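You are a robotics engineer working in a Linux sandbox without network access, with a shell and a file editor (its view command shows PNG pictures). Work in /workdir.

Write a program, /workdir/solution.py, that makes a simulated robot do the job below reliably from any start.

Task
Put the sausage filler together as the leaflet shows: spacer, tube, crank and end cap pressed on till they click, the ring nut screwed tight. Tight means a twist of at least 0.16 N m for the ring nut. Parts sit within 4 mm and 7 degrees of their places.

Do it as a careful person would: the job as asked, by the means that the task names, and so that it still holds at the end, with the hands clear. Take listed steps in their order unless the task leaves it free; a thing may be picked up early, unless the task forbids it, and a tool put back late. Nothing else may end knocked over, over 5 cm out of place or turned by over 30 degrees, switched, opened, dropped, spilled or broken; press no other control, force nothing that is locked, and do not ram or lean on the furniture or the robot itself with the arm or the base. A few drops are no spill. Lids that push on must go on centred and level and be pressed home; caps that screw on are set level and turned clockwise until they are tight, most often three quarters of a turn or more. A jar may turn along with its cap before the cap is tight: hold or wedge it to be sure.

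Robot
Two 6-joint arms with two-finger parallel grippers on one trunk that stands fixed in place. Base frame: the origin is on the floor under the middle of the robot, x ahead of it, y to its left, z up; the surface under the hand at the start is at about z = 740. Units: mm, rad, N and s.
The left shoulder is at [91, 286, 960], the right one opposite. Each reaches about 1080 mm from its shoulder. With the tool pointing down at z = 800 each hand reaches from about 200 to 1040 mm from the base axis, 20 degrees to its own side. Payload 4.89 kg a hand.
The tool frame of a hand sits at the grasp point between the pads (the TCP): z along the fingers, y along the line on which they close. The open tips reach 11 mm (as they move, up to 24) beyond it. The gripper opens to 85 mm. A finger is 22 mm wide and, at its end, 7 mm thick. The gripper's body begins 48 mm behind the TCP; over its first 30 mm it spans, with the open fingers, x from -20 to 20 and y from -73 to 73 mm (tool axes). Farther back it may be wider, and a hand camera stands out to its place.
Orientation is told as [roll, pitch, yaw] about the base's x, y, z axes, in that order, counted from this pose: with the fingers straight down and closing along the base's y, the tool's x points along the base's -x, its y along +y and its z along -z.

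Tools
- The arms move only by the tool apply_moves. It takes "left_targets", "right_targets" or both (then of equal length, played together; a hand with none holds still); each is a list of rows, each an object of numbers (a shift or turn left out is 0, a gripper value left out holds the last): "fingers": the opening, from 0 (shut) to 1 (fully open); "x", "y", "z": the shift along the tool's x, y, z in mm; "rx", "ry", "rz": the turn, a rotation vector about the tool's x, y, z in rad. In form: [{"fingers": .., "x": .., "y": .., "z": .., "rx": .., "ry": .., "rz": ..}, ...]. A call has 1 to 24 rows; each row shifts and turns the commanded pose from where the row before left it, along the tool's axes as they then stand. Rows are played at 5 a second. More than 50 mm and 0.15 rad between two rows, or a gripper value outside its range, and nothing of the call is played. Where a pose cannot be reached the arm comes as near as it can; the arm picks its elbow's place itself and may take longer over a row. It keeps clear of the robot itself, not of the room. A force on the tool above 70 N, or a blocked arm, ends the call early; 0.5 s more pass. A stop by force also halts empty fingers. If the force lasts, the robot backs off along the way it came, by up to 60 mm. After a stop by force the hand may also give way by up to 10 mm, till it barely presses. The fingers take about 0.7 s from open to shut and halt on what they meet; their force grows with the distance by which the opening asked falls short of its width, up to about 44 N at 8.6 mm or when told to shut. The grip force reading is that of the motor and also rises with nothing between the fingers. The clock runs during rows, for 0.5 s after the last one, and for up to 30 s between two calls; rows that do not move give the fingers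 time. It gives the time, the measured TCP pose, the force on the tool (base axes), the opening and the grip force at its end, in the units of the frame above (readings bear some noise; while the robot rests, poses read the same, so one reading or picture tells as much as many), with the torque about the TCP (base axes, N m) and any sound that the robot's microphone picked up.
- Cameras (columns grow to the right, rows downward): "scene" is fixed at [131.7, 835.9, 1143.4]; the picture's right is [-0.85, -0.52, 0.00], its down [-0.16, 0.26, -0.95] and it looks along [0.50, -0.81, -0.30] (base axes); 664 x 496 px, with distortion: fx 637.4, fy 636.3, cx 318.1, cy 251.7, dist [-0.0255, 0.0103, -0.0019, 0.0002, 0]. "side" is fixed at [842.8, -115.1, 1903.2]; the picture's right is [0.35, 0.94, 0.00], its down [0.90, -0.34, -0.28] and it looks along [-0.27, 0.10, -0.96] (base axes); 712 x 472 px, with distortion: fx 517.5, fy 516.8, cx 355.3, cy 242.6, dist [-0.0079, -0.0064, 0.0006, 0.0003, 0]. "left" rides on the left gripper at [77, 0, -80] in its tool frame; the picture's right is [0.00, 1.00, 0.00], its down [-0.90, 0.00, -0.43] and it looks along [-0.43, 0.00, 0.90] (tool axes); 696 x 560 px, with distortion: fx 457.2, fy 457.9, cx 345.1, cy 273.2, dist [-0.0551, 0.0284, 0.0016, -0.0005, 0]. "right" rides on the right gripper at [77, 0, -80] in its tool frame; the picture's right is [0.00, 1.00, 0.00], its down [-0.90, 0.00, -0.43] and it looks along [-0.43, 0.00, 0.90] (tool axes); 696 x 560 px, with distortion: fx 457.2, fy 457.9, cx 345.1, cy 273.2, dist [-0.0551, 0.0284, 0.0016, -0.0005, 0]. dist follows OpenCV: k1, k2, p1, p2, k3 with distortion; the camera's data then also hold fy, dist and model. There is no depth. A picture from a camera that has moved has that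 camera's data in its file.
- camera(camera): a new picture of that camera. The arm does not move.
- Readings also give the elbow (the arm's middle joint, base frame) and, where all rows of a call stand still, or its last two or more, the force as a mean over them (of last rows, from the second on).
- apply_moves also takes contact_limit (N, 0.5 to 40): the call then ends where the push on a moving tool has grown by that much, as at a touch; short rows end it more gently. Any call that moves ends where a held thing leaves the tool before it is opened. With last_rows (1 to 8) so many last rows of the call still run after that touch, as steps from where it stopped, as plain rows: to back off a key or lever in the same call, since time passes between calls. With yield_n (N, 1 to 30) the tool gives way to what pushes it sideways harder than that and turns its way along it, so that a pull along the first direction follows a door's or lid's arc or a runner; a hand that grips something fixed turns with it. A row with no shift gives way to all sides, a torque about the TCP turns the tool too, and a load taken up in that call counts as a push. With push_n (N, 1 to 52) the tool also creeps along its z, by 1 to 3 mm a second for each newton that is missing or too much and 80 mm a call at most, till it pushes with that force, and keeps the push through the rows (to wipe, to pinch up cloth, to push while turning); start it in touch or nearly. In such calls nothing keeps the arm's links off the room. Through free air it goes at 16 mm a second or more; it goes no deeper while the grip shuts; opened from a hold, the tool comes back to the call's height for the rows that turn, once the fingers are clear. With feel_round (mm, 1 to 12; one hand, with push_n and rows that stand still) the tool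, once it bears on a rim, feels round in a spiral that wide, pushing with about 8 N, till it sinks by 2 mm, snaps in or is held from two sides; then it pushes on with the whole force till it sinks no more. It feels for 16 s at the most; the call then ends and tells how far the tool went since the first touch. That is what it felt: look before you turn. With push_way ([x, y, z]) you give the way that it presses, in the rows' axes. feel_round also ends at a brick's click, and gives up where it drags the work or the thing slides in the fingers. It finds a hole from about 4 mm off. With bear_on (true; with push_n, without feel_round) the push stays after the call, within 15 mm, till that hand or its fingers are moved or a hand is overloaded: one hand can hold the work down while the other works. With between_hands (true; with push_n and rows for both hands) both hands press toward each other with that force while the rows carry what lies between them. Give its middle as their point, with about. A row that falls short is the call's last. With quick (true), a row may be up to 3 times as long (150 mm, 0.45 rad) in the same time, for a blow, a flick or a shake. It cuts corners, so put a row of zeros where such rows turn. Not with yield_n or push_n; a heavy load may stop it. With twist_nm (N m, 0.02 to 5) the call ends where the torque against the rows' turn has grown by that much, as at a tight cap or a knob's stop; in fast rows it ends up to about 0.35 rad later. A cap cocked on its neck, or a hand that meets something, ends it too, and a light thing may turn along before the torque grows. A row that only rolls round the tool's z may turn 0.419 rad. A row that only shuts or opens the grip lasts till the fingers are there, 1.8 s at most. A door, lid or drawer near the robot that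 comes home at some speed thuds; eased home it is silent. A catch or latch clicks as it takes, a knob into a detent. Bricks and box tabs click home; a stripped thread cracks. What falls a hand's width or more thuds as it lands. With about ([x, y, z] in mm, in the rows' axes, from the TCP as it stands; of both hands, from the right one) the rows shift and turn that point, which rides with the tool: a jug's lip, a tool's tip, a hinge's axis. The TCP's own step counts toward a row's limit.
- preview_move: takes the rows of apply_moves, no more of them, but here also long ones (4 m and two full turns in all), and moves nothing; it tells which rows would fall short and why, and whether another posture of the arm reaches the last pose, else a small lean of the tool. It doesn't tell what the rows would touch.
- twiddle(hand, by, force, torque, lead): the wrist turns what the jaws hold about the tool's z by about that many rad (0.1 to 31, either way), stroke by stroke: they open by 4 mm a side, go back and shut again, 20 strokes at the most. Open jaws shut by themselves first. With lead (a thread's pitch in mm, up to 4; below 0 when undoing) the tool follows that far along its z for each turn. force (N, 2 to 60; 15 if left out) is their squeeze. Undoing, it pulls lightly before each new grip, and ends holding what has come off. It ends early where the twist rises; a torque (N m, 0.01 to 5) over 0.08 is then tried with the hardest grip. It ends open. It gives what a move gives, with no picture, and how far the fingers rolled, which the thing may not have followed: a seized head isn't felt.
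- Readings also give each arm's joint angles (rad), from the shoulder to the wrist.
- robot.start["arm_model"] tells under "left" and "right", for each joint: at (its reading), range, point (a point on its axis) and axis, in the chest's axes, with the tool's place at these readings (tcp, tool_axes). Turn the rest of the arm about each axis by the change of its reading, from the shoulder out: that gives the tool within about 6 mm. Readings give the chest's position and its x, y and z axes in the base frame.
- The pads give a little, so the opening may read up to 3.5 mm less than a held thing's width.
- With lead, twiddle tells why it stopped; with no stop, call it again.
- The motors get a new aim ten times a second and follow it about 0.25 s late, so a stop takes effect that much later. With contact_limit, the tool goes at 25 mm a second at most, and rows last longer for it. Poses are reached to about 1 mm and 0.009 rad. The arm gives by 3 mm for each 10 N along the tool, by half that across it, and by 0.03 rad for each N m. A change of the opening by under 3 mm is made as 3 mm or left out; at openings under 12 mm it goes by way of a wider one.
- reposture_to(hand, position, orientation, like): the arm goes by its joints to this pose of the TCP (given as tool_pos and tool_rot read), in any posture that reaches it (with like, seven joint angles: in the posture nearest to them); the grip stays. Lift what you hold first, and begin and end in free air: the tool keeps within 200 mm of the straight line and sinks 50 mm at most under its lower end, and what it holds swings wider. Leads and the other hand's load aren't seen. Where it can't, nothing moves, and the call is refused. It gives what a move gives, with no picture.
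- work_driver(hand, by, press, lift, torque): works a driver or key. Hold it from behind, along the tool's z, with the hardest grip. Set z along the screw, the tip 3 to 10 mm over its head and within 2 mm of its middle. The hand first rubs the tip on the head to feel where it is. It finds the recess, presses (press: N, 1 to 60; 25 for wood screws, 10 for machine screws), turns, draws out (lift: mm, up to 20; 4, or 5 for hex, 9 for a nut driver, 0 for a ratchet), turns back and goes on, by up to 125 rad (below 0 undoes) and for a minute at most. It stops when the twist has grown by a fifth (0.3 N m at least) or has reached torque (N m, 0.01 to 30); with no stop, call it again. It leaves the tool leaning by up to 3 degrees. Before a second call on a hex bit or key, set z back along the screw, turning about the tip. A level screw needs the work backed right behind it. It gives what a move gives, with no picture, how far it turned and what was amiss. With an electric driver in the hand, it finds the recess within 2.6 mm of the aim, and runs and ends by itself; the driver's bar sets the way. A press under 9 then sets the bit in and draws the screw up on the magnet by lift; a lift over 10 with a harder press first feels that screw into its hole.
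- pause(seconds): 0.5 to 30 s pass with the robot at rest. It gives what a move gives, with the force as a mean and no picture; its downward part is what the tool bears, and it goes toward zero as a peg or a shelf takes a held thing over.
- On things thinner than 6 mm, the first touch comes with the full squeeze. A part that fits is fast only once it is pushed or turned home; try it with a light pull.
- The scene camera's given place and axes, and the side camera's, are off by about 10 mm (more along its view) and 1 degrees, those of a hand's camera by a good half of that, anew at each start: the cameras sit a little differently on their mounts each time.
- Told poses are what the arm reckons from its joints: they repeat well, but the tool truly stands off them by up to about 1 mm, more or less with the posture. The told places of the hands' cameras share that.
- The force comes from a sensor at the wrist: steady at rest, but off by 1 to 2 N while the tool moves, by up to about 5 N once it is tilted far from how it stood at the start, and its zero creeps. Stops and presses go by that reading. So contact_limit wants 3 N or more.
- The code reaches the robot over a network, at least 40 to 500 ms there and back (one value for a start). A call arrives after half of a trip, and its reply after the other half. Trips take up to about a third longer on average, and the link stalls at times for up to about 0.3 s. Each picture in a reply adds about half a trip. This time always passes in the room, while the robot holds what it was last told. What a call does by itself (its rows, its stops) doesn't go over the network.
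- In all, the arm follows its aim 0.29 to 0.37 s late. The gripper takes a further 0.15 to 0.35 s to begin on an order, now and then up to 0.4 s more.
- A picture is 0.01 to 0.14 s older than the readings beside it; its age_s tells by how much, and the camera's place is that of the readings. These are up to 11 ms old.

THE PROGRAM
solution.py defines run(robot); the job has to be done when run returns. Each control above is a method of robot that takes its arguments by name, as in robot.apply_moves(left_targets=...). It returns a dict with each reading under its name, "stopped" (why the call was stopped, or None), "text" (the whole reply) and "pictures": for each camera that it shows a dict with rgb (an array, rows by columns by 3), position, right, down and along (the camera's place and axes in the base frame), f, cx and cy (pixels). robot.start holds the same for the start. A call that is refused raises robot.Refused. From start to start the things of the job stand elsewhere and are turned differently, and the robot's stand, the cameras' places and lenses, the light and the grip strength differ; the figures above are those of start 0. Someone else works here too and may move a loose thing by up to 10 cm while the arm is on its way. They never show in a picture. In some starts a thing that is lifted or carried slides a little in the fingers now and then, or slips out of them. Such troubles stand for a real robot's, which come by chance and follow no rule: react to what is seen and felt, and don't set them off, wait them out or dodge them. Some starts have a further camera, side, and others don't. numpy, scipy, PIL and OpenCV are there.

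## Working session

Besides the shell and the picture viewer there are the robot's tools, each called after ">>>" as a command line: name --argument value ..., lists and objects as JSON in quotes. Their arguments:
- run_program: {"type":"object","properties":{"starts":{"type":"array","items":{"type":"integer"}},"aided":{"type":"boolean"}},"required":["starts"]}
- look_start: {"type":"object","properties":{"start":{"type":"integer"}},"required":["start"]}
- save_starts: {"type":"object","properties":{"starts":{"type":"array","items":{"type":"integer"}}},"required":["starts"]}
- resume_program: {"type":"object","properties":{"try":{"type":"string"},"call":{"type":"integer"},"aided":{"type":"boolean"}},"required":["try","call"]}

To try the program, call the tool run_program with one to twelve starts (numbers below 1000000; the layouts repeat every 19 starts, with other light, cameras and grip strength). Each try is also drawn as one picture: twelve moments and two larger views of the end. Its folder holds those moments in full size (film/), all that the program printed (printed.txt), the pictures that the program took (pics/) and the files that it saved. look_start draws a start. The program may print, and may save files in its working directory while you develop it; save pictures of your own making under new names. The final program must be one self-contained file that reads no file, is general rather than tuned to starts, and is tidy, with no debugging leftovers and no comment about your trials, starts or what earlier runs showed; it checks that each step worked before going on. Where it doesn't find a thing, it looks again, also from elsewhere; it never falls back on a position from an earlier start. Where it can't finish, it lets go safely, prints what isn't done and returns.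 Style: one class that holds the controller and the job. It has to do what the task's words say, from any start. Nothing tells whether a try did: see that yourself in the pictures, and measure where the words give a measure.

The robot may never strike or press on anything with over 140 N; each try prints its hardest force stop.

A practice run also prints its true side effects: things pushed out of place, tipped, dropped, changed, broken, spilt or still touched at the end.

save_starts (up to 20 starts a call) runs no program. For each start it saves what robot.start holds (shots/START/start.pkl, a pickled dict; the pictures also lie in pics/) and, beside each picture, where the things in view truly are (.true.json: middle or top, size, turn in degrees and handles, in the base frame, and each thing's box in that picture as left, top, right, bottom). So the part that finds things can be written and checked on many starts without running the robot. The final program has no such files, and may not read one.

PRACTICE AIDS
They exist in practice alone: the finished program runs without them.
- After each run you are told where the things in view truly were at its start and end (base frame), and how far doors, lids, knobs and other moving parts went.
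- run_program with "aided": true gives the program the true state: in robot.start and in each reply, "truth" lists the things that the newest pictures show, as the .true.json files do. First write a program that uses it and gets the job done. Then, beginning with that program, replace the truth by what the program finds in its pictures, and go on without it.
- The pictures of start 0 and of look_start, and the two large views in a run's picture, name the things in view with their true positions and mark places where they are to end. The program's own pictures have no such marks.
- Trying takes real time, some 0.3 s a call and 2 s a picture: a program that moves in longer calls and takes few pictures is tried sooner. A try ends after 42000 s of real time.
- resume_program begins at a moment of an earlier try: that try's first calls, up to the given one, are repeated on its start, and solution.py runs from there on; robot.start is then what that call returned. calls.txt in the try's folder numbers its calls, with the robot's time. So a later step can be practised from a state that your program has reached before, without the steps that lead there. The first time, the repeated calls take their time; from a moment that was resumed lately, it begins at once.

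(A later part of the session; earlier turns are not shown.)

```bash
cd /workdir && ls && cat build.sh && wc -l src/*.py && cat src/a_geometry.py && cat src/b_pictures.py
```

```text
__pycache__
build.sh
dev.py
devjob.py
devtools.py
dims.py
fits.py
job.py
kin.py
lib0.py
meas.py
pics
py
runs
shapes0.py
shots
solution.py
src
start0
tmp
topview.py
vis.py
#!/bin/sh
cd /workdir && cat src/a_geometry.py src/b_pictures.py src/c_models.py src/d_job.py > job.py
  215 src/a_geometry.py
  271 src/b_pictures.py
  197 src/c_models.py
  666 src/d_job.py
 1349 total
"""Puts the sausage filler together, step by step as its leaflet shows.

Every part has a small solid model. The hand cameras find the parts by matching the models' edges, and the same
models keep the hands clear of what lies about. Lengths are in mm, and angles in degrees unless they are the robot's.
"""
import functools
import itertools
from types import SimpleNamespace as Data

import cv2
import numpy as np
from scipy.optimize import least_squares
from scipy.spatial import cKDTree
from scipy.spatial.transform import Rotation

EX, EY, EZ = np.eye(3)
SAME = np.eye(4)
TABLE = 740


# ---------------------------------------------------------------- poses (4 x 4)

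def length(v):
    return np.linalg.norm(v, axis=-1)


def unit(v):
    return np.asarray(v, float) / (length(v)[..., None] + 1e-12)


def pose(place=(0, 0, 0), axes=np.eye(3)):
    T = np.eye(4)
    T[:3, :3], T[:3, 3] = axes, place
    return T


def shift(x=0, y=0, z=0):
    return pose((x, y, z))


def turn(axis, degrees):
    return pose(axes=cv2.Rodrigues(np.radians(degrees) * unit(axis))[0])


def twist(v):
    """The pose for a shift and a rotation vector."""
    return pose(v[:3], cv2.Rodrigues(np.array(v[3:], float))[0])


def untwist(T):
    return np.r_[T[:3, 3], Rotation.from_matrix(T[:3, :3]).as_rotvec()]


def inv(T):
    return pose(-T[:3, :3].T @ T[:3, 3], T[:3, :3].T)


def moved(T, points):
    return np.asarray(points, float) @ T[:3, :3].T + T[:3, 3]


def frame(z, y, place=(0, 0, 0)):
    """The pose with this z axis and with its y axis as near as can be to y."""
    z = unit(z)
    x = unit(np.cross(y, z))
    return pose(place, np.c_[x, np.cross(z, x), z])


def angle(a, b):
    return np.degrees(np.arccos(np.clip(unit(a) @ unit(b), -1, 1)))


def heading(v):
    return np.degrees(np.arctan2(v[1], v[0]))


def along_path(start, waypoints, stride=45.0, swing=0.14):
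    """The poses on straight lines from start through the waypoints, at most a stride and a swing (rad) apart."""
    poses = []
    for end in waypoints:
        step = untwist(inv(start) @ end)
        count = int(max(length(step[:3]) / stride, length(step[3:]) / swing)) + 1
        poses += [start @ twist(step * (i + 1) / count) for i in range(count)]
        start = end
    return poses


# ---------------------------------------------------------------- solids

def changed(data, **news):
    return Data(**{**vars(data), **news})


def lathe(section, at=SAME, soft=()):
    """A turned solid round the z of `at`; the soft corners of its (r, z) section show no edge."""
    a = np.array(section, float)
    b = np.roll(a, -1, 0)
    normals = unit((b - a)[:, ::-1] * (1, -1))
    normals *= np.sign(np.sum(a[:, 0] * b[:, 1] - a[:, 1] * b[:, 0]))
    return Data(kind="lathe", a=a, b=b, normals=normals, at=at, back=inv(at), soft=soft)


def block(x, y, z, at=SAME):
    lo, hi = np.sort(np.array([x, y, z], float)).T
    return Data(kind="block", lo=lo, hi=hi, at=at, back=inv(at))


def ring(radius, at):
    """A circle that shows as an edge and fills no room."""
    return Data(kind="ring", radius=radius, at=at, back=inv(at))


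def circle_samples(r, z, step):
    count = max(12, int(2 * np.pi * r / step))
    t = np.arange(count) * 2 * np.pi / count
    return np.c_[r * np.cos(t), r * np.sin(t), z + 0 * t], np.c_[-np.sin(t), np.cos(t), 0 * t]


def line_samples(p, q, step):
    count = int(length(q - p) / step + 0.5)
    return p + (np.arange(count)[:, None] + 0.5) / max(count, 1) * (q - p), np.tile(unit(q - p), (count, 1))


def solid_edges(solid, eye, step):
    """Points and tangents on the edges and outlines of a solid, for an eye at this place."""
    eye = moved(solid.back, eye)
    runs = []
    if solid.kind == "ring":
        runs.append(circle_samples(solid.radius, 0, step))
    elif solid.kind == "lathe":
        far, bearing = np.hypot(*eye[:2]), np.arctan2(eye[1], eye[0])
        for i, ((r, z), (r2, z2), (nr, nz)) in enumerate(zip(solid.a, solid.b, solid.normals)):
            if r > 0:
                points, tangents = circle_samples(r, z, step)
                if i in solid.soft:
                    facing = solid.normals[[i - 1, i]] @ [points[:, :2] @ eye[:2] / r - r, eye[2] - points[:, 2]]
                    edge = facing[0] * facing[1] < 0
                    points, tangents = points[edge], tangents[edge]
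                runs.append((points, tangents))
            if nr > 0.05:
                cosine = (r * nr - nz * (eye[2] - z)) / (nr * max(far, 1e-6))
                for side in (-1, 1) if abs(cosine) < 1 else ():
                    t = bearing + side * np.arccos(cosine)
                    out = np.array([np.cos(t), np.sin(t), 0])
                    runs.append(line_samples(r * out + z * EZ, r2 * out + z2 * EZ, step))
    else:
        for axis, high in itertools.product(range(3), ((0, 0), (0, 1), (1, 0), (1, 1))):
            p, q = (np.where(np.insert(high, axis, end), solid.hi, solid.lo) for end in (0, 1))
            runs.append(line_samples(p, q, step))
    points, tangents = (np.vstack(run) for run in zip(*runs))
    return moved(solid.at, points), tangents @ solid.at[:3, :3].T


def hidden_by(solid, points, eye):
    """Which of the points the solid hides from the eye."""
    if solid.kind == "ring":
        return np.zeros(len(points), bool)
    p = moved(solid.back, points)
    d = moved(solid.back, eye) - p
    far, d = length(d), unit(d) + 1e-12
    if solid.kind == "block":
        t = np.sort([(solid.lo + 0.02 - p) / d, (solid.hi - 0.02 - p) / d], 0)
        return np.minimum(t[1].min(1), far) > np.maximum(t[0].max(1), 0.3)
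    nr, nz = solid.normals.T
    offset = np.sum(solid.normals * solid.a, 1) - nz * p[:, 2:]
    slope = -nz * d[:, 2:]
    a = nr ** 2 * np.sum(d[:, :2] ** 2, 1)[:, None] - slope ** 2 + 1e-14
    b = nr ** 2 * np.sum(d[:, :2] * p[:, :2], 1)[:, None] - slope * offset
    c = nr ** 2 * np.sum(p[:, :2] ** 2, 1)[:, None] - offset ** 2
    square = np.where(nr == 0, 0, b * b - a * c)
    lo, hi = np.minimum(solid.a, solid.b) - 1e-3, np.maximum(solid.a, solid.b) + 1e-3
    hidden = np.zeros(len(p), bool)
    for sign in (-1, 1):
        t = (-b + sign * np.sqrt(np.abs(square))) / a
        r = np.hypot(p[:, :1] + t * d[:, :1], p[:, 1:2] + t * d[:, 1:2])
        z = p[:, 2:] + t * d[:, 2:]
        hidden |= np.any((square >= 0) & (t > 0.3) & (t < far[:, None]) & (r >= lo[:, 0]) & (r <= hi[:, 0])
                         & (z >= lo[:, 1]) & (z <= hi[:, 1]), 1)
    return hidden


def distance_to(solid, points):
    """How far the points are from a solid; below zero inside it."""
    if solid.kind == "ring":
        return np.full(len(points), np.inf)
    p = moved(solid.back, points)
    if solid.kind == "block":
        out = np.maximum(solid.lo - p, p - solid.hi)
        return length(np.maximum(out, 0)) + np.minimum(out.max(1), 0)
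    p = np.c_[length(p[:, :2]), p[:, 2]][:, None]
    run = solid.b - solid.a
    t = np.clip(np.sum((p - solid.a) * run, 2) / np.sum(run * run, 1), 0, 1)
    crossed = (((solid.a[:, 1] > p[..., 1]) != (solid.b[:, 1] > p[..., 1]))
               & (solid.a[:, 0] + (p[..., 1] - solid.a[:, 1]) * run[:, 0] / (run[:, 1] + 1e-12) > p[..., 0]))
    return length(p - solid.a - t[..., None] * run).min(1) * np.where(crossed.sum(1) % 2, -1, 1)


def shape(solids, hull=()):
    """A thing made of solids. Those of its hull fill room and hide what is behind them, but show no edges."""
    bulk = [*solids, *hull]
    cloud = np.vstack([solid_edges(changed(solid, soft=()), eye, 7.0)[0] for solid in bulk for eye in 1e4 * np.eye(3)])
    cloud = cloud[np.unique(np.round(cloud / 3), axis=0, return_index=True)[1]]
    middle = (cloud.min(0) + cloud.max(0)) / 2
    return Data(solids=solids, bulk=bulk, cloud=cloud, middle=middle, radius=length(cloud - middle).max() + 5)


def joined(items):
    """One shape from several, each at its pose."""
    def placed(solid, T):
        return changed(solid, at=T @ solid.at, back=inv(T @ solid.at))

    return shape([placed(solid, T) for thing, T in items for solid in thing.solids],
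                 [placed(solid, T) for thing, T in items for solid in thing.bulk[len(thing.solids):]])


# ---------------------------------------------------------------- pictures

def make_view(picture, mount, screens):
    """A picture with its camera's pose; screens are the (shape, pose) pairs that stood in its way."""
    axes = np.array([picture[key] for key in ("right", "down", "along")]).T
    told = pose(picture["position"], Rotation.from_matrix(axes).as_matrix())
    rgb = np.asarray(picture["rgb"], np.float32)
    image = cv2.GaussianBlur(rgb * float(150 / max(np.percentile(rgb, 90), 1)), (0, 0), 0.7)
    return Data(told=told, eye=told @ mount, image=image, screens=screens, maps=None, levels=None,
                f=np.array([picture["f"], picture["fy"]]), dist=np.array(picture["dist"], float),
                centre=np.array([picture["cx"], picture["cy"]]), size=np.array(rgb.shape[1::-1]))


def to_pixels(view, points):
    """Pixels of points that are given in the camera's frame."""
    z = np.maximum(points[..., 2], 1.0)
    x, y = np.clip(points[..., 0] / z, -1.5, 1.5), np.clip(points[..., 1] / z, -1.5, 1.5)
    k1, k2, p1, p2, _ = view.dist
    r2 = x * x + y * y
    gain = 1 + r2 * (k1 + k2 * r2)
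    return np.stack([x * gain + 2 * p1 * x * y + p2 * (r2 + 2 * x * x),
                     y * gain + 2 * p2 * x * y + p1 * (r2 + 2 * y * y)], -1) * view.f + view.centre


def project(view, points):
    return to_pixels(view, moved(inv(view.eye), points))


def sample(image, pixels):
    pixels = pixels.astype(np.float32)
    return cv2.remap(image, pixels[..., 0], pixels[..., 1], cv2.INTER_LINEAR, borderMode=cv2.BORDER_REPLICATE)


def in_sight(view, points, screens):
    """Which of the points (base frame) lie in the picture and behind no screen."""
    pixels, eye = project(view, points), view.eye[:3, 3]
    seen = np.all((pixels > 4) & (pixels < view.size - 5), 1)
    rays = unit(points - eye)
    for thing, T in [*view.screens, *screens]:
        near = seen & (length(np.cross(rays, moved(T, thing.middle) - eye)) < thing.radius)
        for solid in thing.bulk if near.any() else ():
            seen[near] &= ~hidden_by(solid, moved(inv(T), points[near]), moved(inv(T), eye))
    return seen


def outline(thing, eye, step):
    return [np.vstack(run) for run in zip(*(solid_edges(solid, eye, step) for solid in thing.solids))]


def edges(thing, T, view, screens=(), step=2.0):
    """Edge points and tangents (in the thing's frame) that the view shows of a thing at pose T."""
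    points, tangents = outline(thing, moved(inv(T), view.eye[:3, 3]), step)
    seen = in_sight(view, moved(T, points), [(thing, T), *screens])
    return points[seen], tangents[seen]


def pixel_normals(view, T, points, tangents):
    """Pixels of a thing's edge points, the edges' normals there, and how little each is foreshortened."""
    pixels = project(view, moved(T, points))
    along = project(view, moved(T, points + 0.1 * tangents)) - pixels
    full = 0.1 * view.f[0] / length(moved(T, points) - view.eye[:3, 3])
    return pixels, unit(along)[:, ::-1] * (1, -1), np.minimum(length(along) / full, 1)


def clearness(slope, brightness):
    """From 0 for grain or shading to 1 for a plain edge."""
    level = (slope / (2.5 + 0.025 * brightness)) ** 3
    return level / (1 + level)


def find_edges(view, pixels, normals, reach):
    """For each point the offset (px) along its normal to the likeliest edge, and that edge's clearness."""
    offsets = np.arange(-np.ceil(reach) - 1, np.ceil(reach) + 1.1, 0.5)
    line = pixels[:, None] + offsets[:, None] * normals[:, None]
    side = (normals[:, ::-1] * (1, -1))[:, None]
    profile = sum(sample(view.image, line + k * side) for k in (-1.5, 0, 1.5)) / 3
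    slope = length(profile[:, 2:] - profile[:, :-2])
    before, here, after = slope[:, :-2], slope[:, 1:-1], slope[:, 2:]
    clear = clearness(here, profile[:, 2:-2].mean(2)) * ((here >= before) & (here > after))
    where = offsets[2:-2] + 0.25 * (before - after) / np.minimum(before - 2 * here + after, -1e-6)
    best = np.argmax(clear * here ** 0.3 * np.exp(-0.5 * (offsets[2:-2] / (0.7 * reach)) ** 2), 1)
    rows = np.arange(len(best))
    return np.clip(where[rows, best], -reach - 1, reach + 1), clear[rows, best]


def edge_field(image):
    """For each pixel: how clear an edge runs through it, and the direction (rad) of that edge's normal."""
    gx, gy = (cv2.Sobel(image, cv2.CV_32F, *order, scale=1 / 8) for order in ((1, 0), (0, 1)))
    xx, xy, yy = (cv2.GaussianBlur(np.sum(a * b, 2), (0, 0), 0.8) for a, b in ((gx, gx), (gx, gy), (gy, gy)))
    slope = np.sqrt(np.hypot(xx - yy, 2 * xy))
    clear = clearness(slope, image.mean(2)) * np.minimum(slope / (cv2.blur(slope, (7, 7)) + 0.1), 1.5) / 1.5
    return clear, np.arctan2(2 * xy, xx - yy) / 2


def edge_maps(image):
    """For each of eight directions of the normal: how clear an edge runs through or near each pixel."""
    clear, way = edge_field(image)
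    return np.array([cv2.GaussianBlur(cv2.dilate(clear * np.maximum(np.cos(2 * way - k * np.pi / 4), 0) ** 2,
                                                 np.ones((3, 3))), (0, 0), 1) for k in range(8)])


def direction_bins(normals):
    return np.round(np.arctan2(normals[:, 1], normals[:, 0]) * 8 / np.pi).astype(int) % 8


def peaks(scores, count, apart):
    """The (row, column) places of the highest local maxima."""
    scores = np.asarray(scores, np.float32)
    places = np.argwhere(scores >= cv2.dilate(scores, np.ones((2 * apart + 1,) * 2)))
    return places[np.argsort(-scores[tuple(places.T)])[:count]]


def fit(thing, guess, views, pivot, spread, screens=()):
    """The pose near a guess at which a thing's edges suit the views best, and the share of them that is seen there.

    spread tells how far the guess may be off: three shifts along and three turns about the axes of the pivot. The
    thing may also look a little bigger or smaller than its model, so that its size counts for little as a distance.
    """
    sigma = np.r_[spread[:3], np.radians(spread[3:]), min(0.008, 0.25 / thing.radius)]

    def posed(x):
        return pivot @ twist(x[:6] * sigma[:6]) @ inv(pivot) @ guess

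    def swollen(x):
        gain = x[6] * sigma[6]
        return posed(x) @ pose(-gain * thing.middle, (1 + gain) * np.eye(3))

    def slopes(view, x, points):
        pixels = project(view, moved(swollen(x), points))
        return np.stack([project(view, moved(swollen(x + d), points)) - pixels for d in 1e-3 * np.eye(7)], -1) * 1e3

    def first_tries(view):
        points, tangents = edges(thing, guess, view, screens, max(2.0, thing.radius / 25))
        if len(points) < 10:
            return []
        if view.maps is None:
            view.maps = edge_maps(view.image)
        pixels, normals, _ = pixel_normals(view, guess, points, tangents)
        gain = slopes(view, np.zeros(7), points).mean(0)
        du, dv = (np.linspace(-reach, reach, min(int(reach) + 1, 45) | 1) for reach in 3 * length(gain))
        u, v = (np.clip(pixels[:, i, None] + d + 0.5, 0, view.size[i] - 1).astype(int) for i, d in enumerate((du, dv)))
        scores = view.maps[direction_bins(normals)[:, None, None], v[:, :, None], u[:, None, :]].mean(0)
        return [np.linalg.pinv(gain) @ (du[j], dv[i]) for i, j in peaks(scores, 2, 2)]

    def refined(x):
        for i, reach in enumerate((8, 6, 4, 3, 2.5, 2, 1.5, 1.5)):
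            if i in (0, 4):
                outlines = [(view, *edges(thing, posed(x), view, screens)) for view in views]
            normal, pull, shares = np.eye(7), -x, []
            for view, points, tangents in (each for each in outlines if len(each[1]) > 10):
                pixels, normals, weights = pixel_normals(view, swollen(x), points, tangents)
                offsets, clear = find_edges(view, pixels, normals, reach)
                J = np.einsum("nk,nkj->nj", normals, slopes(view, x, points))
                trust = weights * clear / (1 + (offsets / (0.6 * reach)) ** 2) * 25 / (100 + weights.sum())
                normal, pull = normal + J.T @ (J * trust[:, None]), pull + J.T @ (trust * offsets)
                shares.append(np.sum(weights * clear * np.exp(-0.5 * (offsets / 1.2) ** 2)) / (weights.sum() + 5))
            x = x + np.linalg.solve(normal, pull)
        return x, shares or [0.0]

    x, shares = max((refined(x) for x in [np.zeros(7), *first_tries(views[-1])]),
                    key=lambda result: np.mean(result[1]) - 0.004 * result[0] @ result[0])
    return Data(pose=posed(x), swollen=swollen(x), share=np.mean(shares), least=min(shares))


def find_mount(thing, guess, views, mount):
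    """Where a camera is, seen from where it is told to be, from its views of a thing that stands on the table.

    Gives that mount, the thing's pose, and how many of the views bear them out.
    """
    level = shift(*guess[:2, 3], TABLE) @ turn(EZ, heading(guess[:, 0]))
    x = np.r_[untwist(mount), np.zeros(6)]

    def misses(x):
        rows = [(to_pixels(view, moved(inv(view.told @ twist(x[:6])) @ level @ twist(x[6:]), points)) - pixels).ravel()
                * weight for view, points, pixels, weight in seen]
        return np.concatenate([*rows, x / (6, 6, 6, 0.015, 0.015, 0.015, 30, 30, 0.7, 0.002, 0.002, 0.2)])

    for spread in (8, 3, 1.5):
        T, seen = level @ twist(x[6:]), []
        for view in views:
            view.eye = view.told @ twist(x[:6])
            found = fit(thing, T, [view], T @ shift(*thing.middle), spread * np.array([1, 1, 1, 0.2, 0.2, 0.3]))
            if found.share > 0.5:
                points = edges(thing, found.pose, view)[0]
                weight = 5 * found.share ** 3 / np.sqrt(len(points))
                seen.append((view, points, project(view, moved(found.swollen, points)), weight))
        x = least_squares(misses, x, x_scale="jac").x
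    return twist(x[:6]), level @ twist(x[6:]), len(seen)


def lettering(thing, T, line, views):
    """How much the brightness flickers along a line of points on a thing."""
    flicker = []
    for view in views:
        seen = in_sight(view, moved(T, line), [(thing, T)])
        green = np.log(sample(view.image, project(view, moved(T, line))[None])[0, :, 1] + 20)
        flicker += list(np.abs(np.diff(green))[seen[1:] & seen[:-1]])
    return np.sum(flicker) / (len(flicker) + 1)


# ---------------------------------------------------------------- searching the table

CELL = 2.5
LAYER = 4
MARGIN = 90    # cells round a chart that only serve the outlines of things near its border


def level_edges(view):
    """A picture of the view's edges, taken as level: vectors at twice their normals' headings; then colour, weight."""
    clear, way = edge_field(view.image)
    x, y = np.meshgrid(*((np.arange(n) - c) / f for n, c, f in zip(view.size, view.centre, view.f)))
    across = np.tensordot(view.eye[:3, :3], [np.cos(way), np.sin(way), -np.cos(way) * x - np.sin(way) * y], 1)
    twice = 2 * np.radians(heading(across))
    image = np.dstack([clear * np.cos(twice), clear * np.sin(twice), np.log(view.image + 8), np.ones_like(way)])
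    return cv2.GaussianBlur(image.astype(np.float32), (0, 0), 1.8)


def uncovered(view, things):
    """1 for the pixels that show none of the things, else 0."""
    free = np.pad(np.ones(view.size[::-1] - 2, np.float32), 1)
    for thing, T in things:
        for solid in thing.solids:
            points = moved(inv(view.eye) @ T, solid_edges(changed(solid, soft=()), 1e4 * EZ, 6.0)[0])
            if np.any(points[:, 2] > 20):
                corners = cv2.convexHull(to_pixels(view, points[points[:, 2] > 20]).astype(np.int32))
                cv2.fillConvexPoly(free, corners, 0)
    return cv2.erode(free, np.ones((11, 11)))


def make_chart(views, low, high, known):
    """What the views agree on over a rectangle of the table, known things left out: layer(k) holds it k layers up."""
    for view in views:
        view.levels = level_edges(view) if view.levels is None else view.levels
    images = [view.levels * uncovered(view, [*view.screens, *known])[..., None] for view in views]
    x, y = (np.arange(a - MARGIN * CELL, b + MARGIN * CELL, CELL) for a, b in zip(low, high))
    few = np.stack(np.meshgrid(x[2::5], y[2::5], TABLE, indexing="ij"), -1)[:, :, 0]

    @functools.cache
    def layer(k):
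        total = sum(sample(image, cv2.resize(project(view, few + k * LAYER * EZ), None, fx=5, fy=5))
                    for view, image in zip(views, images))
        return np.moveaxis(total[..., :5] / np.maximum(total[..., 5:], (1.5, 1.5, 0.01, 0.01, 0.01)), 2, 0).astype("f4")

    return Data(layer=layer, low=np.array(low), size=np.array(few.shape[:2]) * 5 - 2 * MARGIN)


def search(chart, thing, stances, count):
    """The poses on the chart at which a thing is likeliest to be, with their scores; each is a shifted stance."""
    @functools.cache
    def tinted(k):
        return np.clip(np.tensordot(thing.tint[:3], chart.layer(k)[2:], 1) - thing.tint[3], -0.3, 0.3) - 0.3

    best, which = np.full(chart.size, -np.inf), np.zeros(chart.size, int)
    for i, T in enumerate(stances):
        eye = moved(inv(T), (1, 2, 2000))
        points, tangents = outline(thing, eye, max(4.0, thing.radius / 9))
        hidden = np.any([hidden_by(solid, points, eye) for solid in thing.bulk], 0)
        points, tangents = moved(T, points), tangents @ T[:3, :3].T
        shown = ~hidden & (np.abs(tangents[:, 2]) < 0.5)
        cells = np.round(points[shown] / (CELL, CELL, LAYER)).astype(int) + (MARGIN, MARGIN, 0)
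        scores = np.zeros(chart.size, np.float32)
        for (a, b, k), twice in zip(cells, 2 * np.radians(heading(tangents[shown].T))):
            window = np.s_[a:a + chart.size[0], b:b + chart.size[1]]
            scores -= float(np.cos(twice)) * chart.layer(k)[0][window] + float(np.sin(twice)) * chart.layer(k)[1][window]
            if thing.tint:
                scores += 0.5 * tinted(k)[window]
        scores /= len(cells)
        best, which = np.maximum(best, scores), np.where(scores > best, i, which)
    return [(shift(*(chart.low + CELL * cell), TABLE) @ stances[which[tuple(cell)]], best[tuple(cell)])
            for cell in peaks(best, count, 3)]
```

```bash
cd /workdir && cat src/c_models.py
```

```text
# ---------------------------------------------------------------- the robot's body

SIDES = {"left": 1, "right": -1}
DOWN = frame(-EZ, EY)
CAMERA = frame((-0.43, 0, 0.903), (-1, 0, 0), (77, 0, -80))
GIVE = np.array([0.15, 0.15, 0.3])    # mm per N along the tool's axes


def tip_reach(opening):
    """How far the fingertips stand out beyond the tool's origin."""
    return np.interp(opening, (0, 25, 45, 60, 72, 85), (24.1, 23.9, 21.7, 19.1, 15.8, 10.7))


def hand_shape(opening):
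    half, tip = opening / 2, tip_reach(opening)
    solids = [block((-21, 21), (-39, 39), (-85, -47)), lathe([(0, -270), (41, -270), (41, -84), (0, -84)])]
    for s in (-1, 1):
        solids += [block((-12, 12), (s * (half - 1), s * (half + 8)), (tip - 39, tip + 1)),
                   block((-15, 15), (s * (half + 2), s * (half + 18)), (tip - 50, tip - 8)),
                   block((-20, 20), (s * (0.5 * half + 7), s * (0.45 * half + 55)), (tip - 100, tip - 43))]
    return shape(solids)


def hand_balls(opening):
    """Balls (x, y, z, radius) that fill the hand, in the tool's frame."""
    half, tip = opening / 2, tip_reach(opening)
    balls = [(0, -18, -68, 22), (0, 18, -68, 22), (0, 0, -105, 45), (0, 0, -150, 44), (0, 0, -195, 44),
             (-40, 0, -103, 25), (55, 0, -105, 18), (83, 0, -92, 27)]
    for s in (-1, 1):
        balls += [(x, s * (half + 3.2), tip - z, 3.1) for x in (-8, -2.7, 2.7, 8) for z in (3, 8, 14, 21, 29)]
        balls += [(x, s * (half + 10), tip - z, 7) for x in (-6, 6) for z in (17, 30, 44)]
        balls += [(x, s * (0.47 * half + y), tip - z, 11) for x in (-9, 9) for y in (20, 43) for z in (54, 76)]
    return np.array(balls)


def posture(hand, poses):
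    """For tool poses: how far the arm is from its limits (above zero is inside), and balls that fill its wrist."""
    side = SIDES[hand]
    x, y, z, place = np.moveaxis(np.asarray(poses)[:, :3], 2, 0)
    wrist = place - 242 * z
    out = wrist - (60, 420 * side, 960)
    pan = np.arctan2(out[:, 1], out[:, 0]) + side * np.arcsin(np.minimum(134 / length(out[:, :2]), 1))
    across = np.c_[-np.sin(pan), np.cos(pan), 0 * pan]
    link = np.cross(z, across)
    bend, link = length(link), unit(link)
    stretch = length(out - 100 * link + 134 * side * across)
    roll = np.arctan2(np.sum(y * link, 1), -np.sum(x * link, 1))
    margins = np.c_[(805 - stretch) / 40, (stretch - 280) / 40, (bend - 0.3) / 0.1, (2.93 - np.abs(roll)) / 0.25]
    centres = [wrist + 15 * link, *(wrist - 100 * link + side * k * across for k in (-10, 65, 140))]
    return margins, np.stack([np.c_[centre, np.full(len(centre), 68)] for centre in centres], 1)


# ---------------------------------------------------------------- the parts

TRAY_FLOOR = 4
AXIAL = frame(EX, EY)


def grip(lean, z, width, pad, spare=14, turns=range(0, 360, 15), at=SAME):
    """A way to take a part across the z of `at`, turned about it by any of the turns.

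    The hand leans from that axis toward its x, the camera trailing. The axis' point z lies on a point of the pads:
    pad tells how far that is from their middle and from their tips.
    """
    lean = np.radians(lean)
    tool = frame((-np.sin(lean), 0, -np.cos(lean)), EY, (0, 0, z)) @ shift(-pad[0], 0, pad[1] - tip_reach(width))
    return [Data(tool=at @ turn(EZ, a) @ tool, point=moved(at, (0, 0, z)), way=-at[:3, 2], width=width,
                 opening=width + spare) for a in turns]


def part(solids, hull=(), hand=None, seat=SAME, entry=0, stop=0, clicks=False, grips=(), handles=(), shoves=(),
         rests=(SAME,), period=0, tint=None):
    """A part of the filler, in a frame in which it goes on along -z.

    seat is its pose in the barrel's frame, entry how far from there it first meets the others, and stop how near the
    fingers can bring it. It is put on with one of its grips and pushed further with one of its shoves; its handles
    only serve to lay it down anew. The rests are its ways to lie, the handiest first, and period is the turn about z
    after which it is the same again (0 for a round part). A tint weighs the logs of red, green and blue, and tells
    what their sum should be at least.
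    """
    thing = shape(solids, hull)
    rests = [shift(*-moved(T, thing.middle)[:2], -moved(T, thing.cloud)[:, 2].min()) @ T for T in rests]
    return Data(**vars(thing), hand=hand, seat=seat, entry=entry, stop=stop, clicks=clicks, grips=grips,
                handles=handles or grips, shoves=shoves, rests=rests, period=period, tint=tint)


def stances(thing, rest):
    """The ways in which a thing may be turned as it lies on one of its rests."""
    span = 360 if rest[2, 2] < 0.99 else thing.period
    return [turn(EZ, yaw) @ rest for yaw in np.arange(-span / 2, span / 2 + 0.1, 360 / thing.radius)]


def tray(hand, cradles):
    rims = [*(block((162.5 * s, 164.6 * s), (-115, 115), (4, 12)) for s in (-1, 1)),
            *(block((-145, 145), (132.3 * s, 134.6 * s), (4, 12)) for s in (-1, 1))]
    return part(rims, [block((-163, 163), (-133, 133), (0, TRAY_FLOOR)), *cradles], hand, period=40)


def at_front(x):
    return frame(-EX, EY, (x, 0, 0))


def at_rear(x):
    return frame(EX, -EY, (x, 0, 0))


CORNER = (-11, 0)
ON_STAND = shift(4, 0, 128.5)    # the barrel's frame, seen from the stand
LABEL = [(x, -44, 14) for x in range(-45, 45)]
NECK = shift(x=4)
PITCH = 2.5
HANDLE = shift(x=73)
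LYING = turn(EY, -90)
PARTS = {
    "stand": part(
        [block((-79.8, 79.8), (-64.8, 64.8), (6.9, 13.7)), block((-20, 20), (-20, 20), (13.7, 70)),
         *(block((12.7 * s, 20 * s), (-20, 20), (70, 100)) for s in (-1, 1)),
         *(block((-12.7, 12.7), (12.7 * s, 20 * s), (70, 100)) for s in (-1, 1)),
         *(ring(3.5, frame(EY, EZ, (0, 20.03 * s, 84))) for s in (-1, 1))],
        hull=[block((-76, 76), (-61, 61), (0, 7))], seat=inv(ON_STAND), period=180, tint=(1, -1, 0, 0.6),
        grips=[g for lean in (0, 20) for g in grip(lean, 78, 40, (0, 18), 30, range(0, 360, 90))]),
    "barrel": part(
        [lathe([(17.6, -44), (22.5, -44), (23, -42), (23, 32.4), (23, 44), (6.5, 44), (6.5, 32.4), (17.6, 32.4)],
               AXIAL, soft=(2,)),
         lathe([(16, 10), (20, 10), (20, 69.5), (17, 69.5), (16, 68.5)], NECK),
         block((-22, 14), (-16, 16), (-28.5, -22)), block((-16, 8), (-12, 12), (-54, -28.5))],
        hull=[block((-14, 6), (-10, 10), (-56.5, -54))], hand="right", entry=28, period=360,
        grips=[g for lean in (0, 15, 30) for g in grip(lean, 50, 40, (0, 15), 24, range(0, 360, 30), NECK)],
        shoves=grip(44, 0, 22, CORNER, at=at_rear(44))),
    "lock pin": part(
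        [lathe([(0, 0), (1.2, 0), (3, 4), (3, 46), (10, 46), (10, 64), (8, 66), (0, 66)], soft=(2,))],
        hand="left", seat=frame(-EY, -EX, (-4, 26, -44.5)), entry=46, rests=[LYING],
        grips=grip(60, 50.6, 20, (11, 6), 12, (0,)), stop=20, shoves=grip(60, 69, 0, (-8, 3), 0)),
    "auger": part(
        [lathe([(0, 0), (3, 0), (3, 9), (4.4, 9), (4.4, 23), (6, 23), (6, 47), (16.5, 47), (16.5, 50), (9, 50),
                (9, 115.3), (4, 115.3), (4, 128), (0, 128)])],
        hull=[lathe([(0, 50.5), (17, 50.5), (17, 114), (0, 114)])],
        hand="left", seat=at_front(79), entry=123, rests=[LYING],
        grips=grip(90, 87, 34, (0, 8), 16, (-20, -10, 0, 10, 20)), stop=51, shoves=grip(90, 128, 0, (-11, 7), 0)),
    "spacer": part(
        [lathe([(14.5, 0), (17.2, 0), (17.2, 6), (22.5, 6), (22.5, 16), (15.3, 16), (14.5, 15.2)]),
         lathe([(5.4, 0), (7.7, 0), (7.7, 6.4), (5.4, 6.4)])],
        hand="left", seat=at_front(-38.3), entry=11, clicks=True, grips=grip(44, 6.3, 45, CORNER),
        shoves=grip(44, 16, 30, CORNER), tint=(-1, 0, 1, 0)),
    "tube": part(
        [lathe([(11, 0), (14, 0), (14, 8.4), (22.5, 8.4), (22.5, 10.7), (13.7, 10.7), (9.5, 76), (7.3, 76)])],
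        hand="left", seat=at_front(-46.3), entry=9, clicks=True, rests=[SAME, turn(EY, -101)],
        grips=[*grip(90, 27, 25.5, (0, 8), 14, range(0, 360, 10)), *grip(44, 14, 26.5, CORNER)]),
    "ring nut": part(
        [lathe([(16.6, 26), (27.7, 26), (27.7, 30), (16.6, 30)])],
        hull=[lathe([(23.5, 0), (30, 0), (30, 28), (23.5, 28)])],
        hand="left", seat=at_front(-32.5), entry=90, grips=grip(45, 4, 58.5, CORNER, 17),
        shoves=grip(44, 30, 37, CORNER)),
    "thrust collar": part(
        [lathe([(6.9, 0), (13, 0), (13, 11), (7.7, 11), (6.9, 10.2)])],
        hand="right", seat=at_rear(44), entry=35, grips=grip(44, 1.3, 26, CORNER), tint=(-1, 1, 0, 0)),
    "crank": part(
        [lathe([(5.1, 0), (12, 0), (12, 13.5), (5.1, 13.5)]), block((10, 84), (-6, 6), (1, 9)),
         lathe([(0, 9), (6.7, 9), (10.4, 41), (9.1, 57), (7, 60), (0, 60)], HANDLE, soft=(2, 3, 4))],
        hand="right", seat=at_rear(55.5) @ turn(EZ, 180), entry=24, period=360, clicks=True,
        rests=[SAME, turn(EX, 86), turn(EX, -86)],
        grips=grip(44, 1.8, 24, CORNER, 14, (150, 165, 180, 195, 210)),
        handles=[g for lean in (40, 50) for g in grip(lean, 40, 21, (5, 5), 14, (75, 90, 105, 255, 270, 285), HANDLE)]),
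    "end cap": part(
        [lathe([(0, 0), (11, 0), (11, 16), (9, 18), (0, 18)])],
        hand="right", seat=at_rear(70), entry=9, clicks=True, grips=grip(44, 3, 22, CORNER),
        shoves=grip(44, 18, 0, CORNER), tint=(-0.33, -0.33, -0.33, -4.3)),
    "hopper": part(
        [lathe([(20.5, 0), (23.5, 0), (23.5, 18), (52.2, 30), (52.2, 48), (49.6, 48), (49.6, 32), (25.6, 21),
                (17, 21), (16, 20), (16, 18), (20.5, 18)])],
        hand="right", seat=NECK @ shift(z=51.5), entry=18,
        grips=[g for a in range(0, 360, 15) for flip in (0, 180) for lean in (0, 20)
               for g in grip(lean, 41, 3.5, (0, 6), 20, (flip,), turn(EZ, a) @ shift(y=50.5))]),
    "pusher": part(
        [lathe([(0, 0), (14, 0), (15, 2), (15, 44), (21, 44), (21, 49), (11, 49), (11, 77), (14, 82), (14, 89),
                (11, 91), (0, 91)], soft=(1, 2, 7, 8, 9, 10))],
        hand="right", seat=NECK @ shift(z=29.5), entry=43,
        grips=[g for lean in (0, 20) for g in grip(lean, 85, 28, (0, 12), 20, range(0, 360, 30))]),
}
CRADLED = {
    "lock pin": ("green tray", shift(-60, -60, 23) @ LYING),
    "auger": ("green tray", shift(104.5, -73, 27) @ turn(EZ, -90) @ LYING),
    "barrel": ("orange tray", shift(90, 56, 61.5) @ turn(EZ, -89)),
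}
TRAYS = {
    "green tray": tray("left", [block((-30, 0), (-half, half), (z - 4, z + 4), CRADLED[name][1]) for name, half, z in (
        ("lock pin", 14.4, 56.4), ("lock pin", 7.4, 10.3), ("auger", 21.7, 56.8), ("auger", 21.7, 104.7))]),
    "orange tray": tray("right", [block((-29, 21), (-25, 25), (-60, -31), CRADLED["barrel"][1])]),
}
THINGS = {
    **PARTS, **TRAYS,
    "table": shape([block((0, 1600), (-1000, 1000), (-60, 0))]),
    "leaflet": shape([block((0, 200), (-600, 600), (0, 330), turn(EY, 30))]),    # all the room that it may take
    "unseen": shape([block((300, 1200), (-800, 800), (0, 135))]),               # where parts not yet found may be
}
ROOM = ("table", "leaflet", "unseen")
```

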